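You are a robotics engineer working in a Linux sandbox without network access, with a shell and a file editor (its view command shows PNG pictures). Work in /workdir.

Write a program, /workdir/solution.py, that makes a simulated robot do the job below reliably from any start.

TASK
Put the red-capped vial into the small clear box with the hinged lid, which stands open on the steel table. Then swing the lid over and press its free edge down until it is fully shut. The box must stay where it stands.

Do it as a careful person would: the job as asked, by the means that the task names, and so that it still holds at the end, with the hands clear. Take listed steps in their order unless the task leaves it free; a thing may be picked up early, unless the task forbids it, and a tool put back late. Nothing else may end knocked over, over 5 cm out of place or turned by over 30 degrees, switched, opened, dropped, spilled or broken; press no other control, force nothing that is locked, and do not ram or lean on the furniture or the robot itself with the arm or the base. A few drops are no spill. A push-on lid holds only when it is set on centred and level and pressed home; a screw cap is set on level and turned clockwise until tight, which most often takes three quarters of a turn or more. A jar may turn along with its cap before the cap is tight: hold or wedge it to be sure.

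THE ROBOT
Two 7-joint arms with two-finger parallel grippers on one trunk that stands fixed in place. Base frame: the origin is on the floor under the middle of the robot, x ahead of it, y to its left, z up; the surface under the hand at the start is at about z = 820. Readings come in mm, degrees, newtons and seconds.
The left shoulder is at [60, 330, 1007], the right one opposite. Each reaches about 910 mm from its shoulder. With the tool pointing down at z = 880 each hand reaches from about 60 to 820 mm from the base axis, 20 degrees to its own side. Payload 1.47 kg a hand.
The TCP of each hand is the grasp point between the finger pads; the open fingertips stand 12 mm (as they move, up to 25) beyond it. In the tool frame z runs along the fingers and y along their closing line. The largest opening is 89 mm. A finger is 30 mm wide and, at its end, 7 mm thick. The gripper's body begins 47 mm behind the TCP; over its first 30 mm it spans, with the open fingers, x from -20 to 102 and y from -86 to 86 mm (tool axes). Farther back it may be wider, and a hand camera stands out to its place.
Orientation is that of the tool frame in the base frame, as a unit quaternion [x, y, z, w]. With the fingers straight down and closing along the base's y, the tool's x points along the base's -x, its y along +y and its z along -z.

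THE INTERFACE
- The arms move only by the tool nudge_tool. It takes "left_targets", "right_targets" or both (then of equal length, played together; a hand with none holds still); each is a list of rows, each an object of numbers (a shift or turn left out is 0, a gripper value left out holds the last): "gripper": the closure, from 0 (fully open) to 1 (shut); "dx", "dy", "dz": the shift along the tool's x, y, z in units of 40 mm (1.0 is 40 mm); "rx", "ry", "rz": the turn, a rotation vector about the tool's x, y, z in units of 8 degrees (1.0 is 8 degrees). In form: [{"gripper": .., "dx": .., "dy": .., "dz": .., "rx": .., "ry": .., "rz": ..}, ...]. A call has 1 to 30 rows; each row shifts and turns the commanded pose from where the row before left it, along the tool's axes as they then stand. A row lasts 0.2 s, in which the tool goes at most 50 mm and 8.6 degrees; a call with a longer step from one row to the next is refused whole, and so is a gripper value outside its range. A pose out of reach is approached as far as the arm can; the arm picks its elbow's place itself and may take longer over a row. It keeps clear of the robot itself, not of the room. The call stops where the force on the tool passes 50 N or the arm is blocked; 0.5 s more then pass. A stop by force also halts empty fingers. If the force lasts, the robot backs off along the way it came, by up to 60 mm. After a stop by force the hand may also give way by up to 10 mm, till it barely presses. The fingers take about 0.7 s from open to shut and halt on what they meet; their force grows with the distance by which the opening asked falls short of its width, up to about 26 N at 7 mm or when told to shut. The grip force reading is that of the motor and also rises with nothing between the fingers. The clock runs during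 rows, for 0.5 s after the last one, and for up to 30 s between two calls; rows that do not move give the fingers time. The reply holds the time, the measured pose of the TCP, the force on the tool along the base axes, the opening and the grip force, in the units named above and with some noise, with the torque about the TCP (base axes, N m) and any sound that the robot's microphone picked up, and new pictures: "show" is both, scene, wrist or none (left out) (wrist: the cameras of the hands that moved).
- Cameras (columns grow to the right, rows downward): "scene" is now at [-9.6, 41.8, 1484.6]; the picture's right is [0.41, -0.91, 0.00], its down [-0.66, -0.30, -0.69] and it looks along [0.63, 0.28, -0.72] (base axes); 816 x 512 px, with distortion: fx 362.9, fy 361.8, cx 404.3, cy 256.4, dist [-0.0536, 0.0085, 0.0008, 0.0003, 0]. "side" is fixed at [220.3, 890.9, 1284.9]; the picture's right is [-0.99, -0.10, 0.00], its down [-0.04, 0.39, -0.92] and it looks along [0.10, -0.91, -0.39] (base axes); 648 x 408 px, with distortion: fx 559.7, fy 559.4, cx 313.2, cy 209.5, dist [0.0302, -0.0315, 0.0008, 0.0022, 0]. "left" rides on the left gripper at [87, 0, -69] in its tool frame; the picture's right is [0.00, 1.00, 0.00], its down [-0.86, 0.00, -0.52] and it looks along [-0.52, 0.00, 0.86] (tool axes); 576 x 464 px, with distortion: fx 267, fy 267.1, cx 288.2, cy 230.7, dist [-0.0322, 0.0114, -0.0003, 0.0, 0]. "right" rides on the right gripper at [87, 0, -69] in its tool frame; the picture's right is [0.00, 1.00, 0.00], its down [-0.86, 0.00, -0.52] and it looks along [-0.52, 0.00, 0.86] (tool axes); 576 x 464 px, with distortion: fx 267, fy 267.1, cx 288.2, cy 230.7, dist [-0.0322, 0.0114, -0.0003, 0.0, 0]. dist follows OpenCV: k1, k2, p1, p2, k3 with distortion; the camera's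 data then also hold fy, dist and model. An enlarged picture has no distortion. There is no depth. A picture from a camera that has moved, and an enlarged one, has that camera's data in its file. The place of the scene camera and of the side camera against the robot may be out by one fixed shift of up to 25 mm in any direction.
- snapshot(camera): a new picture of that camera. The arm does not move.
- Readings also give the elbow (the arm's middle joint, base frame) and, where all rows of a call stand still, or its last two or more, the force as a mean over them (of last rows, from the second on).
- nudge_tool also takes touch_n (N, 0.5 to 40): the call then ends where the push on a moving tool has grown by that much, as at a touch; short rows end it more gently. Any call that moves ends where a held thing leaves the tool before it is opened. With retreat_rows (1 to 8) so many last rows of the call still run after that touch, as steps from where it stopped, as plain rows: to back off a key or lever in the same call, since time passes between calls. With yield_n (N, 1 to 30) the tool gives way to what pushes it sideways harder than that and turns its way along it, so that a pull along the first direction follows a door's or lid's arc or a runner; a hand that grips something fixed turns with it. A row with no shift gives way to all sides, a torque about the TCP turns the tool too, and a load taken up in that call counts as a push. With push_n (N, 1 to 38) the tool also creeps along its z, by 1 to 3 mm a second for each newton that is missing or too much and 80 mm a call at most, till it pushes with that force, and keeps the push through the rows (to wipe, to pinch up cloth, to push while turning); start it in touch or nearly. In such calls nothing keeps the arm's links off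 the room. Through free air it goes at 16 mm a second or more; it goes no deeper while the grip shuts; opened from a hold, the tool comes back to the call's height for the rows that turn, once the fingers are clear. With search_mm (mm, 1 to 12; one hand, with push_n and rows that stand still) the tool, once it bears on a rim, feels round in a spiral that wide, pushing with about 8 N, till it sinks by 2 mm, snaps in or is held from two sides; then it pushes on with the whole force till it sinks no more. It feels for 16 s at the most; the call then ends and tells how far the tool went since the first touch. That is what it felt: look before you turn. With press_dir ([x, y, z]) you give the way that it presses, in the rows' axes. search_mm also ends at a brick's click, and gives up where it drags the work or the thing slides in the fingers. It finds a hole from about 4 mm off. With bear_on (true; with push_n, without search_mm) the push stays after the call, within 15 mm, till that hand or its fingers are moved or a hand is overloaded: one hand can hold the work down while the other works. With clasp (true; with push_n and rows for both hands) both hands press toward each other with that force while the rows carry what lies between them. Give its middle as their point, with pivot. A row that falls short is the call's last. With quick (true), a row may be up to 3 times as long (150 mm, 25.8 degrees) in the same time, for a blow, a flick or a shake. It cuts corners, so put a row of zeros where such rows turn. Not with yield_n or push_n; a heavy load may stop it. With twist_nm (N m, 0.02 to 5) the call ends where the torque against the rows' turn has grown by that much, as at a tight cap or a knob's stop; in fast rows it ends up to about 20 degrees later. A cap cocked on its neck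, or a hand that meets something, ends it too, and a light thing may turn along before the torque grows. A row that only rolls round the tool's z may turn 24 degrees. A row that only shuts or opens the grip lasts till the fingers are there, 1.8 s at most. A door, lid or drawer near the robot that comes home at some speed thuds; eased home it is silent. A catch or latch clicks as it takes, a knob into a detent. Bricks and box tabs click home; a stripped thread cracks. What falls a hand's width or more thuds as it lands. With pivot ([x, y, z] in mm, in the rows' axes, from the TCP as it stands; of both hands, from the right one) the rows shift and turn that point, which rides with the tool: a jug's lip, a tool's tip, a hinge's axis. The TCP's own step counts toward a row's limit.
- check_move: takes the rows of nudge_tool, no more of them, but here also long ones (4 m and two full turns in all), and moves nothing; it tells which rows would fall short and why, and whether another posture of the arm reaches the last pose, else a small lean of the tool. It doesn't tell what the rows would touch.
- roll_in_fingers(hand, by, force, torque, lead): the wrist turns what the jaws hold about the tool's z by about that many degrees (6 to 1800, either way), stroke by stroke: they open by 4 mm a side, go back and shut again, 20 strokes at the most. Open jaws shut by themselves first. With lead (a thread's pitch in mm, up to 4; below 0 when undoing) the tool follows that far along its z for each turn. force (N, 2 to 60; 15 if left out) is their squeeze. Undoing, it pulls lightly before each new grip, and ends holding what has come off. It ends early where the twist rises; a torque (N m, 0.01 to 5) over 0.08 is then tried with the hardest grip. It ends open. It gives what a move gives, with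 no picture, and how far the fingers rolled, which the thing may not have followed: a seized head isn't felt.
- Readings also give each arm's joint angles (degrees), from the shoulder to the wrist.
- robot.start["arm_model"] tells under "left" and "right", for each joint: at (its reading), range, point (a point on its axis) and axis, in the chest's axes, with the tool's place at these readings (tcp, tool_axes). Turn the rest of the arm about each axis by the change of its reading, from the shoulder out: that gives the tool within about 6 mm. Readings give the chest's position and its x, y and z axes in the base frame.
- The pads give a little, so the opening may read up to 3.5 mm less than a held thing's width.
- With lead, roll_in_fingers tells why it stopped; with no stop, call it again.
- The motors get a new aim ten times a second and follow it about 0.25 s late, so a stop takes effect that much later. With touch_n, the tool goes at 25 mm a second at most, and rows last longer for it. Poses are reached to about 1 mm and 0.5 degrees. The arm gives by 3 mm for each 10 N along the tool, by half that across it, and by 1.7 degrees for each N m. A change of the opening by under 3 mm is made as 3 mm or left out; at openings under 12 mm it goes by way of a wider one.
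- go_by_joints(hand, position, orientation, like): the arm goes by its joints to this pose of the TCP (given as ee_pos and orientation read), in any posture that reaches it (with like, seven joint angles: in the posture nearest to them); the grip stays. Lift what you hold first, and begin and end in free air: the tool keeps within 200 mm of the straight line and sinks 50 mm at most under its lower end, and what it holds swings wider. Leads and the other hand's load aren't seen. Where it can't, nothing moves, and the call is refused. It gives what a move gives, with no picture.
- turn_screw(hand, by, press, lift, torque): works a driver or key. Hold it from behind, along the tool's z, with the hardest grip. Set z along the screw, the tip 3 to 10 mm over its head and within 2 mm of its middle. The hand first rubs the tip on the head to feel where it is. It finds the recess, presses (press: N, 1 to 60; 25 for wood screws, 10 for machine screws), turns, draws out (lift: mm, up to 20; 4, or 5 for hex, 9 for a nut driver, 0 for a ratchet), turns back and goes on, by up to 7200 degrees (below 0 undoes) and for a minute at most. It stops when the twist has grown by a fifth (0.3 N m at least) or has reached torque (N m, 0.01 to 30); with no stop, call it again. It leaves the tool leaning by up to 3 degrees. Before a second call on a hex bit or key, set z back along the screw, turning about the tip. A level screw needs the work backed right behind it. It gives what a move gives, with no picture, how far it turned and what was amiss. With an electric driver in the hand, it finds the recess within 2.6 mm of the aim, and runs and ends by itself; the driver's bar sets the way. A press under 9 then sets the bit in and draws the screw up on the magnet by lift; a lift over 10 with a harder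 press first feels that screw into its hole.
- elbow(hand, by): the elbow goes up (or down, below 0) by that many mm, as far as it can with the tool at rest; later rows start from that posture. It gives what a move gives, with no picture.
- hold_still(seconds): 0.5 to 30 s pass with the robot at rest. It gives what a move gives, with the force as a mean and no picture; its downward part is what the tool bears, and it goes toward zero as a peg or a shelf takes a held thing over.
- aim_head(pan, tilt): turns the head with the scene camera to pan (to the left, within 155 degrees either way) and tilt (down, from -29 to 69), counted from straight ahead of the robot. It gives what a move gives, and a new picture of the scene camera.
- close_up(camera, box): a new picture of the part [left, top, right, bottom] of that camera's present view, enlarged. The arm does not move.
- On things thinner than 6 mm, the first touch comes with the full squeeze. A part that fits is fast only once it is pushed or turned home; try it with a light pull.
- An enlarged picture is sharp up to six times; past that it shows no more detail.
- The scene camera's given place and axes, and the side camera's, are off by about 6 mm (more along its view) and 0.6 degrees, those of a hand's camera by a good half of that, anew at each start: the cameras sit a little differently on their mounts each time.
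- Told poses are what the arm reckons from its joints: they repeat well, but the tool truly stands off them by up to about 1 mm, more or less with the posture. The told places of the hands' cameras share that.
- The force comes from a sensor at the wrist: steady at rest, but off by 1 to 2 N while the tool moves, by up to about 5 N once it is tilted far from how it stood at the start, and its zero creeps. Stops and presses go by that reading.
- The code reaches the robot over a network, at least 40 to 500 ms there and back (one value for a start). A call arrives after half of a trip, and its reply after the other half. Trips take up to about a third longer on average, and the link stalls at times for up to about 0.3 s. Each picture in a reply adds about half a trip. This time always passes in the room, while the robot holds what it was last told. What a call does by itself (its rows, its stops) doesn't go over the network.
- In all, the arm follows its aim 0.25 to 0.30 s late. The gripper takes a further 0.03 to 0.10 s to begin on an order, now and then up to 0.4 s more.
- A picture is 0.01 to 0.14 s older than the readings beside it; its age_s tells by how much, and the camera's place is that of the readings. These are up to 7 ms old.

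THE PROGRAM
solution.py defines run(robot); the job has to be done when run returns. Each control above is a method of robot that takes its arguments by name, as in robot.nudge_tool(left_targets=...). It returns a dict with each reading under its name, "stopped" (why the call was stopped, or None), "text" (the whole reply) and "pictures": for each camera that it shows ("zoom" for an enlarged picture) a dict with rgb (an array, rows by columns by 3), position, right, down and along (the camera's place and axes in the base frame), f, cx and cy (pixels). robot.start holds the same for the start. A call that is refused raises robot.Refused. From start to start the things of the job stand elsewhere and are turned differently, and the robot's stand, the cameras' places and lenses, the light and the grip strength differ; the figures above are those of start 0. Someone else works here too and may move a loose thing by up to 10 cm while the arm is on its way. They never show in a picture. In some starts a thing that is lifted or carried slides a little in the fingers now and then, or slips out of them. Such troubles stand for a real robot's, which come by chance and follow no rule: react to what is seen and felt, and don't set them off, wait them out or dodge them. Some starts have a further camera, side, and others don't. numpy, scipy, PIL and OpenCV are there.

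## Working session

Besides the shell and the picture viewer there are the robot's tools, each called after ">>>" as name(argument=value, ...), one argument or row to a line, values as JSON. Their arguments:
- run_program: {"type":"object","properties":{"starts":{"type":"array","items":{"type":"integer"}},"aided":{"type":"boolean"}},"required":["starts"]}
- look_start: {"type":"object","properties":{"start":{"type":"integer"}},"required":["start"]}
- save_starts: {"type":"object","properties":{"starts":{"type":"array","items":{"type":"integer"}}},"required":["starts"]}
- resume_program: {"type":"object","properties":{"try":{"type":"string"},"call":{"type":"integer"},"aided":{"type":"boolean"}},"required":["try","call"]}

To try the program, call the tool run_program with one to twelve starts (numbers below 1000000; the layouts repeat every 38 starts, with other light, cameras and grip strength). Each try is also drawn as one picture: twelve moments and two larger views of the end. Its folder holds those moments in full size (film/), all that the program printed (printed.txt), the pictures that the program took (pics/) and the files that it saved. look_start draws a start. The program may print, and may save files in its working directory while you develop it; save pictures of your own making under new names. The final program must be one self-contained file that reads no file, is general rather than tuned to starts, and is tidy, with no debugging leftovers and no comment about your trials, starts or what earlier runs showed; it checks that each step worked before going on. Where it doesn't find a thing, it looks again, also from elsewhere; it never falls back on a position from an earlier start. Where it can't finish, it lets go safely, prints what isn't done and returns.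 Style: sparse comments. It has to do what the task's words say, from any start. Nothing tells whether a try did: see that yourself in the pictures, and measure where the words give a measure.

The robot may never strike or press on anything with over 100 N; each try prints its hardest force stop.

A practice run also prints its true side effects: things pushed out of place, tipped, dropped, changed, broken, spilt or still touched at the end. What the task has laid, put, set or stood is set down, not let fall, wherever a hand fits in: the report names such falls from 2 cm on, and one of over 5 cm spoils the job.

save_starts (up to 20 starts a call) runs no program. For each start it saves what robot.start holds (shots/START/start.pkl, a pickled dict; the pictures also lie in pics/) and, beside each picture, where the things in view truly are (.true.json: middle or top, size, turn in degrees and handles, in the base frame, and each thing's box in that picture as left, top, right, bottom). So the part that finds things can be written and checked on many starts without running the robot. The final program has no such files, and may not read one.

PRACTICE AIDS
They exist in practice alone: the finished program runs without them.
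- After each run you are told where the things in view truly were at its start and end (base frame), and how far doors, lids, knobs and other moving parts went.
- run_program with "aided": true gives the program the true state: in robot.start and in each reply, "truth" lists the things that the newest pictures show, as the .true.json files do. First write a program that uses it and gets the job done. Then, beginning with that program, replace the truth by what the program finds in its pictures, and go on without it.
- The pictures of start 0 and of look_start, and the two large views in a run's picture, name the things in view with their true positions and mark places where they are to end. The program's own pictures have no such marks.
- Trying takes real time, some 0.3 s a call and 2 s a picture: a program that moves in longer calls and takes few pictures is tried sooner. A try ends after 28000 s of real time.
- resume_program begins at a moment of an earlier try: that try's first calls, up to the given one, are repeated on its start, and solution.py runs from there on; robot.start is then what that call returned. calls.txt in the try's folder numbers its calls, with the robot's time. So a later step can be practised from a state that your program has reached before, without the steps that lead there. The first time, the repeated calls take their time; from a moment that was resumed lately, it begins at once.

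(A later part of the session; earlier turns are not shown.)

View /workdir/dev/m1.png

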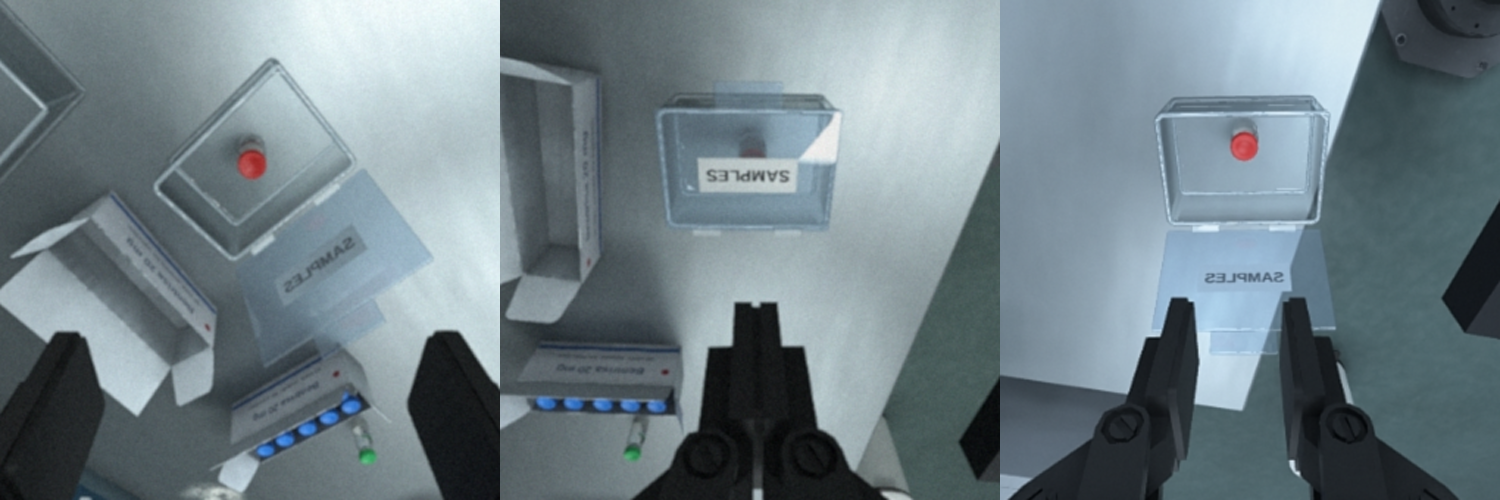

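```bash
cd /workdir; sed -n '/^#14 plan_grasp/,/^#66 /p' runs/006_start2/trace.txt | grep -E "TRUE|plan_|set_down|stopped|cap_shift" | sed 's/Vial([^)]*)//; s/Box([^)]*)//' | cut -c1-175
```

```text
#14 plan_grasp (right,,,-134.38) -> Grasp([ 537.9 -215.   859.5] yaw=-120 lean=0 w=16.0 o=36.0)
#18       TRUE vial [539.0, -215.0, 839.0] 0 box [458.0, 289.0, 843.0] 13.0 lid 110.1
#18 cap_shift (right,[ 537.9 -215.   854.5]) -> [ 1.  -0.5  0. ]
#20       TRUE vial [539.0, -215.0, 839.0] 0 box [458.0, 289.0, 843.0] 13.0 lid 110.1
#20 cap_shift (right,[ 537.9 -215.   854.5]) -> [ 0.9 -0.3  0. ]
#22       TRUE vial [539.0, -215.0, 839.0] 0 box [458.0, 289.0, 843.0] 13.0 lid 110.1
#22 cap_shift (right,[ 537.9 -215.   854.5]) -> [ 0.7 -0.3  0. ]
#24       TRUE vial [539.0, -215.0, 839.0] 0 box [458.0, 289.0, 843.0] 13.0 lid 110.1
#24 cap_shift (right,[ 537.9 -215.   854.5]) -> [0.8 0.5 0. ]
#29       TRUE vial [504.0, -5.0, 974.0] 0 box [458.0, 289.0, 823.0] 13.0 lid 110.1
#32     mv right 18 2.5 [505.5, -6.0, 859.8] F [-0.1, 0.3, 0.7] w 15.6 J7 133.9 t 56.9 stopped in row 18 (right hand): the force on the tool changed by as much as was asked; t
#34 set_down (,[504.6  -5.6 859.5]) -> True
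#38       TRUE vial [506.0, -6.0, 839.0] 0 box [458.0, 289.0, 843.0] 13.0 lid 110.1
#40       TRUE vial [506.0, -6.0, 839.0] 0 box [458.0, 289.0, 823.0] 13.0 lid 110.1
#40 plan_grasp (left,,,-71.40) -> Grasp([508.1  -1.  859.5] yaw=-110 lean=0 w=16.0 o=36.0)
#43       TRUE vial [506.0, -6.0, 839.0] 0 box [458.0, 289.0, 823.0] 13.0 lid 110.1
#43 cap_shift (left,[508.1  -1.  854.5]) -> [-1.5 -2.8  0. ]
#45       TRUE vial [506.0, -6.0, 839.0] 0 box [458.0, 289.0, 823.0] 13.0 lid 110.1
#45 cap_shift (left,[508.1  -1.  854.5]) -> [-1.3 -3.4  0. ]
#47       TRUE vial [506.0, -6.0, 839.0] 0 box [458.0, 289.0, 823.0] 13.0 lid 110.1
#47 cap_shift (left,[508.1  -1.  854.5]) -> [-2.1 -4.9  0. ]
#49       TRUE vial [506.0, -6.0, 839.0] 0 box [458.0, 289.0, 823.0] 13.0 lid 110.1
#49 cap_shift (left,[508.1  -1.  854.5]) -> [-2.8 -6.5  0. ]
#51 plan_release (left,Grasp([508.1  -1.  859.5] yaw=-110 lean=0 w=16.0 o=36.0),) -> ([459.5 282.2 863. ],[..])
#54       TRUE vial [462.0, 277.0, 973.0] 0 box [458.0, 289.0, 843.0] 13.0 lid 110.1
#54 plan_release (left,Grasp([508.1  -1.  859.5] yaw=-110 lean=0 w=16.0 o=36.0),) -> ([459.4 281.7 863. ],[..])
#57       TRUE vial [461.0, 277.0, 907.0] 0 box [458.0, 289.0, 843.0] 13.0 lid 110.1
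#59     mv left 18 2.5 [458.5, 281.8, 864.1] F [0.3, 0.6, 0.6] w 15.6 J7 -67.0 t 97.2 stopped in row 16 (left hand): the force on the tool changed by as much as was asked; the
#61 set_down (,[459.4 281.7 863. ]) -> True
#64       TRUE vial [460.0, 276.0, 843.0] 0 box [458.0, 289.0, 843.0] 13.0 lid 110.1
#66       TRUE vial [460.0, 276.0, 843.0] 0 box [458.0, 289.0, 843.0] 13.0 lid 110.1
```

```bash
cd /workdir; ls; cat dev/mk.sh; cat dev/dbg.py; wc -l dev/main.py
```

```text
dev
pics
runs
shots
solution.py
start0
#!/bin/sh
cd /workdir
if [ "$1" = clean ]; then cp dev/main.py solution.py; else cat dev/main.py dev/dbg.py $1 > solution.py; fi
python3 -c "import ast;ast.parse(open('solution.py').read())" && wc -l solution.py


# ======== dev tracing
def _f(x):
    if isinstance(x,Hand): return x.name
    if isinstance(x,Box): return f'Box({np.round(x.pose,1)} s={x.score:.2f} lid={x.lid})'
    if isinstance(x,Vial): return f'Vial({np.round(x.cap,1)} ax={np.round(x.axis,2)} n={len(x.clutter)})'
    if isinstance(x,Grasp): return f'Grasp({np.round(x.tcp,1)} yaw={yaw_and_tilt(x.axes)[0]:.0f} lean={x.lean} w={x.width} o={x.opening})'
    if isinstance(x,np.ndarray): return str(np.round(x,1)) if x.size<4 else '[..]'
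    if isinstance(x,(tuple,list)): return '('+','.join(_f(y) for y in x[:4])+')'
    if isinstance(x,float): return f'{x:.2f}'
    if isinstance(x,(View,Job,LineMatcher)): return ''
    return str(x)
_n=[0]; _log=[]
def _p(*a): _log.append(' '.join(map(str,a)))
def _trace(owner,name,static=False):
    g=globals(); fn=g[name] if owner is None else getattr(owner,name)
    def w(*a,**k):
        r=fn(*a,**k); _p(f'#{_n[0]} {name}',_f(a),'->',_f(r)); return r
    if owner is None: g[name]=w
    else: setattr(owner,name,staticmethod(w) if static else w)
for _x in ('box_hints','vial_hints','locate_cap','read_vial','plan_grasp','plan_release'):
    if _x in globals(): _trace(None,_x)
for _x in ('inspect_box','pick','set_down','put_in_box','pass_on','swing_and_press','box_is_still_there','carry_to','check_lid'):
    if hasattr(Job,_x): _trace(Job,_x)
_trace(Job,'cap_shift',True); _trace(LineMatcher,'lid_angle')
_fb=find_boxes
def find_boxes(v,lo,hi,*a):
    r=_fb(v,lo,hi,*a)
    if r and hi[0]-lo[0]<400:
        o=[b for b in r if distance(b.pose,r[0].pose)>8 or abs(wrap(b.pose[2]-r[0].pose[2]))>10]
        _p(f'#{_n[0]} find_boxes',_f(r[0]),'next',_f(o[0]) if o else None)
    return r
_rf=LineMatcher.refine
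def _refine(s,m,p):
    r=_rf(s,m,p)
    import sys
    if sys._getframe(1).f_code.co_name not in('find_boxes','<listcomp>'): _p(f'#{_n[0]}   refine',_f(r))
    return r
LineMatcher.refine=_refine
_cal=Hand.calibrate
def _c(s): _cal(s); _p(f'#{_n[0]} calibrate',s.name,s.lens_shift)
Hand.calibrate=_c
_call=Link.call
def _lc(s,c,**k):
    _n[0]+=1
    r=_call(s,c,**k); st=s.state
    h='left' if 'left_targets' in k else 'right' if 'right_targets' in k else None
    heard=[l for l in r['text'].split('\n') if l.startswith('heard')]
    if h: _p(f'#{_n[0]}     mv',h,len(k[h+'_targets']),k.get('touch_n',''),st[h+'_ee_pos'],'F',st[h+'_contact_force'],'w',st[h+'_width'],'J7',st[h+'_joint angles'][6],'t',st['clock'],(r['stopped'] or '')[:110],heard or '')
    if r.get('truth') and c=='snapshot':
        T={}
        for t in r['truth']: T.setdefault(t['name'],{}).update(t)
        v,b,l=T.get('red-capped vial',{}),T.get('lidded sample box',{}),T.get('sample box lid',{})
        _p(f'#{_n[0]}       TRUE vial',v.get('centre'),v.get('tilt'),'box',b.get('centre',b.get('top')),b.get('yaw'),'lid',l.get('now'))
    return r
Link.call=_lc
_run=run
def run(robot):
    try: _run(robot)
    finally: open('trace.txt','w').write('\n'.join(_log)+'\n')
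966 dev/main.py
```

```bash
cd /workdir; sed -n 1,480p dev/main.py
```

```text
"""Stand the red-capped vial in the hinged sample box, swing the lid over and press it shut.

Lengths are in mm, angles in degrees. The box frame has its origin on the table under the
middle of the box, x along the hinge and y toward it; a box pose is (x, y, yaw).
"""
from dataclasses import dataclass

import cv2
import numpy as np
from scipy import ndimage
from scipy.spatial.transform import Rotation

UP = np.array([0.0, 0.0, 1.0])
TABLE = 820.0
TRAVEL = TABLE + 175
WORK_AREA = (260, -520), (760, 520)

ARM_SPAN, WRIST_OFFSET, TOOL_LENGTH = 632.0, 76.0, 247.0
EASY_REACH = 680.0
MAX_TWIST = 165.0
TIP = 24.5
FINGER_HALF = 15.5

BOX_HALF = np.array([45.0, 32.5])
BOX_FLOOR, BOX_HEIGHT = 3.5, 46.0
HINGE_Y, HINGE_Z = 32.8, 47.0
LID_LENGTH, TAB_LENGTH, LID_OPEN = 64.5, 76.5, 110.0
BOX_MATCH = 0.66

VIAL_WIDTH, VIAL_LENGTH = 16.0, 38.0
CAP_WIDTH, CAP_OVER_FOOT = 15.0, 34.5


class Unfinished(Exception):
    """The job cannot be carried on."""


# ---------------------------------------------------------------- geometry

def wrap(angle):
    return (angle + 180) % 360 - 180


def heading(yaw):
    return np.array([np.cos(np.radians(yaw)), np.sin(np.radians(yaw)), 0.0])


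def at_height(point, z):
    return np.array([point[0], point[1], z])


def distance(a, b):
    return float(np.hypot(a[0] - b[0], a[1] - b[1]))


def rotation(vector):
    return Rotation.from_rotvec(vector, degrees=True).as_matrix()


def tool_axes(yaw, lean=0.0):
    """Fingers down, camera side toward yaw, the wrist leaning that way by lean."""
    level = np.column_stack([heading(yaw), heading(yaw - 90), -UP])
    return rotation(heading(yaw + 90) * lean) @ level


def yaw_and_tilt(axes):
    normal = np.cross(UP, -axes[:, 2])
    sine = np.linalg.norm(normal)
    tilt = normal * np.degrees(np.arctan2(sine, -axes[2, 2])) / max(sine, 1e-9)
    x = rotation(-tilt) @ axes[:, 0]
    return np.degrees(np.arctan2(x[1], x[0])), tilt


def to_world(points, pose):
    return np.asarray(points, float) @ rotation(UP * pose[2]).T + at_height(pose, TABLE)


def to_box(points, pose):
    return (np.asarray(points, float) - at_height(pose, TABLE)) @ rotation(UP * pose[2])


def lid_point(x, radius, angle, proud=1.7):
    c, s = np.cos(np.radians(angle)), np.sin(np.radians(angle))
    return [x, HINGE_Y - radius * c + proud * s, HINGE_Z + radius * s + proud * c]


def rectangle(x, y, z, corner=4):
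    return ([([corner - x, s * y, z], [x - corner, s * y, z]) for s in (-1, 1)]
            + [([s * x, corner - y, z], [s * x, y - corner, z]) for s in (-1, 1)])


def lid_lines(angle, spans):
    return [(lid_point(x0, r0, angle), lid_point(x1, r1, angle)) for x0, r0, x1, r1 in spans]


BODY_LINES = rectangle(43.5, 31, 44.5) + rectangle(42.5, 30, 3)
LID_EDGES = [(-43, LID_LENGTH, 43, LID_LENGTH), (-45, 5, -45, 62), (45, 5, 45, 62)]
LID_MARKS = [(-15, TAB_LENGTH, 15, TAB_LENGTH), (-23, 24, 23, 24), (-23, 41.5, 23, 41.5),
             (-25, 26, -25, 40), (25, 26, 25, 40)]


def dots(lines, gap):
    """Points spread along the lines, and the direction of the line at each."""
    points, directions = [], []
    for a, b in np.array(lines, float):
        length = np.linalg.norm(b - a)
        count = max(2, round(length / gap))
        points += [a + (b - a) * (k + 0.5) / count for k in range(count)]
        directions += [(b - a) / length] * count
    return np.array(points), np.array(directions)


def box_solid(box):
    walls = [line for z in (2, 16, 31, BOX_HEIGHT) for line in rectangle(*BOX_HALF, z, 0)]
    spans = [(-46, r, 46, r) for r in np.linspace(0, LID_LENGTH, 9)]
    spans += [(-18, r, 18, r) for r in (70, TAB_LENGTH)]
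    return to_world(dots(walls + lid_lines(box.lid, spans), 4)[0], box.pose)


def gripper_parts(opening):
    """The gripper as blocks (low corner, high corner) in the tool frame."""
    inner = opening / 2
    tip = TIP - 12.5 * (opening / 89) ** 2
    parts = [((-26, -46, -80), (28, 46, -45)), ((-40, -50, -160), (30, 50, -80)),
             ((-62, -22, -120), (-36, 22, -79)), ((68, -15, -100), (106, 15, -56))]
    for x, y0, y1, z0, z1 in ((FINGER_HALF, inner, inner + 7, -15, tip),
                              (9, inner, inner + 13, -15, tip - 5),
                              (15, inner - 2, inner + 20, -45, -12),
                              (8, inner, inner + 36, -45, -24),
                              (8, inner, 48 + 0.86 * inner, -75, -32)):
        parts += [((-x, y0, z0), (x, y1, z1)), ((-x, -y1, z0), (x, -y0, z1))]
    return np.array(parts, float)


def clearances(points, tcp, axes, opening):
    """Distance of each point from the room the gripper sweeps coming in along its z."""
    parts = gripper_parts(opening)
    parts[:, 0, 2] = -np.inf
    local = ((points - tcp) @ axes)[:, None]
    outside = np.maximum(parts[:, 0] - local, local - parts[:, 1])
    gaps = np.linalg.norm(np.maximum(outside, 0), axis=2) + np.minimum(outside.max(2), 0)
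    return gaps.min(1)


# ---------------------------------------------------------------- pictures

class View:
    """A picture with its camera; `clear` is 0 where the camera's own gripper is in the way."""

    def __init__(self, picture, shift=np.zeros(3)):
        self.rgb = picture["rgb"]
        self.axes = np.array([picture["right"], picture["down"], picture["along"]], float)
        self.position = np.array(picture["position"], float) + shift @ self.axes
        self.focal = np.array([picture["f"], picture.get("fy", picture["f"])])
        self.centre = np.array([picture["cx"], picture["cy"]])
        self.dist = np.array(picture.get("dist", np.zeros(5)), float)
        self.tone = np.log(self.rgb.astype(np.float32).mean(2) + 20)
        self.clear = np.ones_like(self.tone)

    def project(self, points):
        q = (np.asarray(points, float) - self.position) @ self.axes.T
        x, y = (np.clip(q[..., k] / np.maximum(q[..., 2], 1e-3), -2, 2) for k in (0, 1))
        k1, k2, p1, p2, _ = self.dist
        r = x * x + y * y
        radial = 1 + k1 * r + k2 * r * r
        bent = [x * radial + 2 * p1 * x * y + p2 * (r + 2 * x * x),
                y * radial + 2 * p2 * x * y + p1 * (r + 2 * y * y)]
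        return np.stack(bent, -1) * self.focal + self.centre

    def ray(self, pixel):
        flat = (np.array([[pixel]], float) - self.centre) / self.focal
        d = np.append(cv2.undistortPoints(flat, np.eye(3), self.dist)[0, 0], 1) @ self.axes
        return d / np.linalg.norm(d)

    def on_plane(self, pixel, z):
        d = self.ray(pixel)
        return self.position + d * (z - self.position[2]) / min(d[2], -1e-3)

    def mm_per_pixel(self, point):
        return (point - self.position) @ self.axes[2] / self.focal[0]

    def sample(self, image, points):
        """Values of the image at a 2-D array of world points, 0 outside the picture."""
        return cv2.remap(image, self.project(points).astype(np.float32), None, cv2.INTER_LINEAR)

    def hide(self, blocks, tcp, axes):
        for x, y, z in blocks.transpose(0, 2, 1):
            corners = np.stack(np.meshgrid(x, y, z), -1).reshape(-1, 3) @ axes.T + tcp
            if ((corners - self.position) @ self.axes[2]).min() > 10:
                hull = cv2.convexHull(self.project(corners).astype(np.int32))
                cv2.fillConvexPoly(self.clear, hull, 0)
        self.clear = cv2.erode(self.clear, np.ones((13, 13), np.uint8))

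    def edges(self):
        smooth = cv2.GaussianBlur(self.tone, (0, 0), 1.0)
        slope = np.hypot(cv2.Sobel(smooth, -1, 1, 0), cv2.Sobel(smooth, -1, 0, 1)) / 8
        return (slope > max(0.025, 5 * np.median(slope))).astype(np.float32)


def line_field(tone, spread=1.0):
    """Per pixel, the doubled-angle direction of any line there, of length up to 1."""
    smooth = cv2.GaussianBlur(tone, (0, 0), 0.7)
    gx, gy = cv2.Sobel(smooth, -1, 1, 0) / 8, cv2.Sobel(smooth, -1, 0, 1) / 8
    tensor = np.dstack([gy * gy - gx * gx, -2 * gx * gy, gx * gx + gy * gy])
    tensor = cv2.GaussianBlur(tensor, (0, 0), spread)
    return tensor[..., :2] / (tensor[..., 2:] + 0.012 ** 2)


class LineMatcher:
    """Scores how well a wire model, stood on the table, lies on the lines of a view."""

    def __init__(self, view):
        self.view = view
        self.field = np.dstack([line_field(view.tone) * view.clear[..., None], view.clear])

    def scores(self, model, poses):
        points, directions = model
        poses = np.atleast_2d(poses)
        c, s = np.cos(np.radians(poses[:, 2:])), np.sin(np.radians(poses[:, 2:]))

        def placed(p):
            return np.stack([poses[:, :1] + c * p[:, 0] - s * p[:, 1],
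                             poses[:, 1:2] + s * p[:, 0] + c * p[:, 1],
                             TABLE + p[:, 2] + 0 * c], -1)

        step = self.view.project(placed(points + directions)) - self.view.project(placed(points))
        du, dv = step[..., 0], step[..., 1]
        seen = self.view.sample(self.field, placed(points))
        fit = (seen[..., 0] * (du * du - dv * dv) + seen[..., 1] * 2 * du * dv) / (du * du + dv * dv + 1e-9)
        return fit.sum(1) / np.maximum(seen[..., 2].sum(1), 0.7 * len(points))

    def refine(self, model, pose):
        grid = np.stack(np.meshgrid(*[np.arange(-2, 3)] * 3), -1).reshape(-1, 3)
        for step in (2, 1, 0.5):
            poses = pose + grid * step
            scores = self.scores(model, poses)
            pose = poses[scores.argmax()]
        return pose, float(scores.max())

    def lid_angle(self, pose):
        angles = np.arange(-4.0, 120)
        scores = [self.scores(dots(lid_lines(a, LID_MARKS), 2), pose)[0]
                  + 0.5 * self.scores(dots(lid_lines(a, LID_EDGES), 4), pose)[0] for a in angles]
        return float(angles[ndimage.gaussian_filter1d(scores, 1.0).argmax()])


@dataclass
class Box:
    pose: np.ndarray
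    score: float
    lid: float = LID_OPEN

    @property
    def middle(self):
        return at_height(self.pose, TABLE + BOX_HEIGHT)

    @property
    def behind_lid(self):
        return to_world([0, 85, BOX_HEIGHT], self.pose)

    def holds(self, point):
        return bool((np.abs(to_box(point, self.pose)[:2]) < BOX_HALF).all())


def box_model(lid):
    return dots(BODY_LINES + lid_lines(lid, LID_EDGES + LID_MARKS), 5)


def find_boxes(view, low, high, lid=LID_OPEN, pitch=2.0):
    """Box poses between the corners low and high, best first."""
    pad = int(100 / pitch)
    xs, ys = (np.arange(a - pad * pitch, b + pad * pitch, pitch) for a, b in zip(low, high))
    rows, columns = len(ys) - 2 * pad, len(xs) - 2 * pad
    points, directions = dots(BODY_LINES + lid_lines(lid, LID_EDGES[:1]), 12)
    fields = {}
    for z in set(points[:, 2]):
        plane = np.dstack(np.broadcast_arrays(*np.meshgrid(xs, ys), TABLE + z))
        clear = cv2.erode(view.sample(view.clear, plane), np.ones((7, 7), np.uint8))
        fields[z] = line_field(view.sample(view.tone, plane), 1.2) * clear[..., None]

    best, best_yaw = np.full((rows, columns), -np.inf, np.float32), np.zeros((rows, columns))
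    for yaw in range(0, 360, 5):
        along = {z: field @ heading(2 * yaw)[:2].astype(np.float32) for z, field in fields.items()}
        total = np.zeros_like(best)
        cells = np.round(to_world(points, (0, 0, yaw)) / pitch).astype(int) + pad
        for (i, j, _), z, lengthwise in zip(cells, points[:, 2], np.abs(directions[:, 0]) > 0.5):
            part = along[z][j:j + rows, i:i + columns]
            total += part if lengthwise else -part
        best_yaw[total > best] = yaw
        best = np.maximum(best, total)

    peaks = np.argwhere((best == ndimage.maximum_filter(best, 5)) & (best > 0))
    peaks = peaks[np.argsort(-best[tuple(peaks.T)])[:20]]
    matcher, model = LineMatcher(view), box_model(lid)
    boxes = [Box(*matcher.refine(model, np.array([xs[i + pad], ys[j + pad], best_yaw[j, i] + flip])), lid)
             for j, i in peaks for flip in (0, 180)]
    return sorted(boxes, key=lambda box: -box.score)


def box_hints(views):
    """Likely box poses over the whole work area, ranked by their support in all views."""
    found = [find_boxes(view, *WORK_AREA) for view in views]

    def support(box):
        return sum(max([other.score - 0.45 for other in boxes
                        if distance(box.pose, other.pose) < 40
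                        and abs(wrap(box.pose[2] - other.pose[2])) < 12] + [0]) for boxes in found)

    hints = []
    for box in sorted((box for boxes in found for box in boxes[:6]), key=support, reverse=True):
        if all(distance(box.pose, hint) > 70 for hint in hints):
            hints.append(box.pose)
    return hints[:3]


@dataclass
class Spot:
    pixel: np.ndarray
    length: float
    width: float
    redness: float


def red_spots(view):
    rgb = cv2.GaussianBlur(view.rgb.astype(np.float32), (0, 0), 0.6)
    some = rgb.reshape(-1, 3)[::7]
    rgb /= np.median((some + 1) / (some.mean(1, keepdims=True) + 1), axis=0)
    redness = (rgb[..., 0] - rgb[..., 1:].max(2)) / (rgb[..., 0] + 15)
    labels, _ = ndimage.label(redness > 0.17)
    spots = []
    for label, window in enumerate(ndimage.find_objects(labels), 1):
        red = np.where(labels[window] == label, redness[window], 0)
        if red.max() < 0.27:
            continue
        # The thickest part alone is kept, which drops the thin stripes of a label.
        mask = np.pad(red > 0.55 * red.max(), 1).astype(np.uint8)
        depth = cv2.distanceTransform(mask, cv2.DIST_L2, 5)
        size = 2 * int(0.45 * depth.max()) + 1
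        mask = cv2.morphologyEx(mask, cv2.MORPH_OPEN, cv2.getStructuringElement(cv2.MORPH_ELLIPSE, (size, size)))
        pieces, _ = ndimage.label(mask)
        pixels = np.argwhere(pieces == pieces.flat[depth.argmax()])[:, ::-1] - 1
        if len(pixels) >= 6:
            width, length = 4 * np.sqrt(np.linalg.eigvalsh(np.cov(pixels.T)) + 1 / 12)
            corner = [window[1].start, window[0].start]
            spots.append(Spot(pixels.mean(0) + corner, length, width, float(red.max())))
    return spots


def cap_misfit(view, spot, point):
    """How far the spot's size, were it at this point, is from that of the cap; over 1 is too far."""
    scale = view.mm_per_pixel(point)
    return max(abs(spot.length * scale - CAP_WIDTH - 1.5) / 4.5, (spot.width * scale - CAP_WIDTH) / 2.5,
               (CAP_WIDTH - spot.width * scale) / 9)


def vial_hints(views):
    """Likely places of the red cap, ranked by their support in all views."""
    found = []
    for view in views:
        for spot in red_spots(view):
            point = view.on_plane(spot.pixel, TABLE + CAP_OVER_FOOT)
            misfit = cap_misfit(view, spot, point)
            if misfit < 1.3 and (point[:2] > WORK_AREA[0]).all() and (point[:2] < WORK_AREA[1]).all():
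                found.append((point, spot.redness * (2 - misfit)))
    hints = []
    for point, _ in sorted(found, key=lambda a: -sum(w for p, w in found if distance(p, a[0]) < 50)):
        if all(distance(point, hint) > 70 for hint in hints):
            hints.append(point)
    return hints[:3]


@dataclass
class Vial:
    cap: np.ndarray
    axis: np.ndarray
    clutter: np.ndarray

    @property
    def stands(self):
        return self.axis[2] > 0.5

    @property
    def middle(self):
        return self.cap - self.axis * (CAP_OVER_FOOT - VIAL_LENGTH / 2)


def locate_cap(views):
    """The cap's middle, from two views."""
    found = []
    for first in red_spots(views[0]):
        for second in red_spots(views[1]):
            a, b = views[0].ray(first.pixel), views[1].ray(second.pixel)
            (s, t), *_ = np.linalg.lstsq(np.c_[a, -b], views[1].position - views[0].position, rcond=None)
            p, q = views[0].position + s * a, views[1].position + t * b
            point = (p + q) / 2
            misfit = (cap_misfit(views[0], first, point) + cap_misfit(views[1], second, point)) / 2
            if np.linalg.norm(p - q) < 5 and -2 < point[2] - TABLE < CAP_OVER_FOOT + 12 and misfit < 1:
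                found.append((misfit - 2 * (first.redness + second.redness), point))
    return min(found, key=lambda item: item[0])[1] if found else None


def lying_axis(views, cap):
    """Direction from foot to cap of a vial that lies on the table."""
    r = VIAL_WIDTH / 2
    outline = [([-10, s * r, r], [-33, s * r, r]) for s in (-1, 1)]
    outline += [([-CAP_OVER_FOOT, -5, r], [-CAP_OVER_FOOT, 5, r])]
    yaws = np.arange(0, 360, 3.0)
    poses = np.c_[np.tile(cap[:2], (len(yaws), 1)), yaws]
    scores = sum(LineMatcher(view).scores(dots(outline, 2), poses) for view in views)
    return heading(yaws[ndimage.gaussian_filter1d(scores, 1.5, mode="wrap").argmax()])


def clutter_near(views, point):
    """Points around this one that lie on an edge in every view that shows them."""
    span = np.arange(-120, 121, 6.0)
    grid = np.stack(np.meshgrid(point[0] + span, point[1] + span, TABLE + np.arange(8, 75, 13.0)), -1)
    grid = grid.reshape(len(span), -1, 3)
    shown = edged = 0
    for view in views:
        clear = view.sample(view.clear, grid) > 0.5
        shown += clear
        edged += clear & (view.sample(cv2.dilate(view.edges(), np.ones((3, 3), np.uint8)), grid) > 0.5)
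    return grid[(shown > 0) & (edged == shown)]


def read_vial(views):
    cap = locate_cap(views)
    if cap is None:
        return None
    stands = cap[2] - TABLE > 22
    axis = UP if stands else lying_axis(views, cap)
    cap = at_height(cap, TABLE + (CAP_OVER_FOOT if stands else VIAL_WIDTH / 2))
    body = cap - np.outer(np.linspace(0, CAP_OVER_FOOT, 8), axis)
    for view in views:
        for point in body:
            centre = tuple(int(c) for c in view.project(point))
            cv2.circle(view.clear, centre, int(14 / view.mm_per_pixel(point)), 0, -1)
    return Vial(cap, axis, clutter_near(views, cap))


# ---------------------------------------------------------------- arms

class Link:
    """The robot with its latest readings."""

    def __init__(self, robot):
        self.robot = robot
        self.state = dict(robot.start)

    def call(self, control, **arguments):
        try:
            reply = getattr(self.robot, control)(**arguments)
        except self.robot.Refused as refusal:
            raise Unfinished(f"the robot refused {control}: {refusal}") from refusal
        self.state.update(reply)
        return reply


class Hand:
    def __init__(self, link, name):
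        self.link, self.name = link, name
        self.side = 1 if name == "left" else -1
        self.shoulder = np.add(link.state["chest position"], link.state["arm_model"][name]["point"][0])
        self.lens_shift = None

    def reading(self, key):
        return self.link.state[f"{self.name}_{key}"]

    @property
    def position(self):
        return np.array(self.reading("ee_pos"), float)

    @property
    def axes(self):
        return Rotation.from_quat(self.reading("orientation")).as_matrix()

    @property
    def yaw(self):
        return yaw_and_tilt(self.axes)[0]
```

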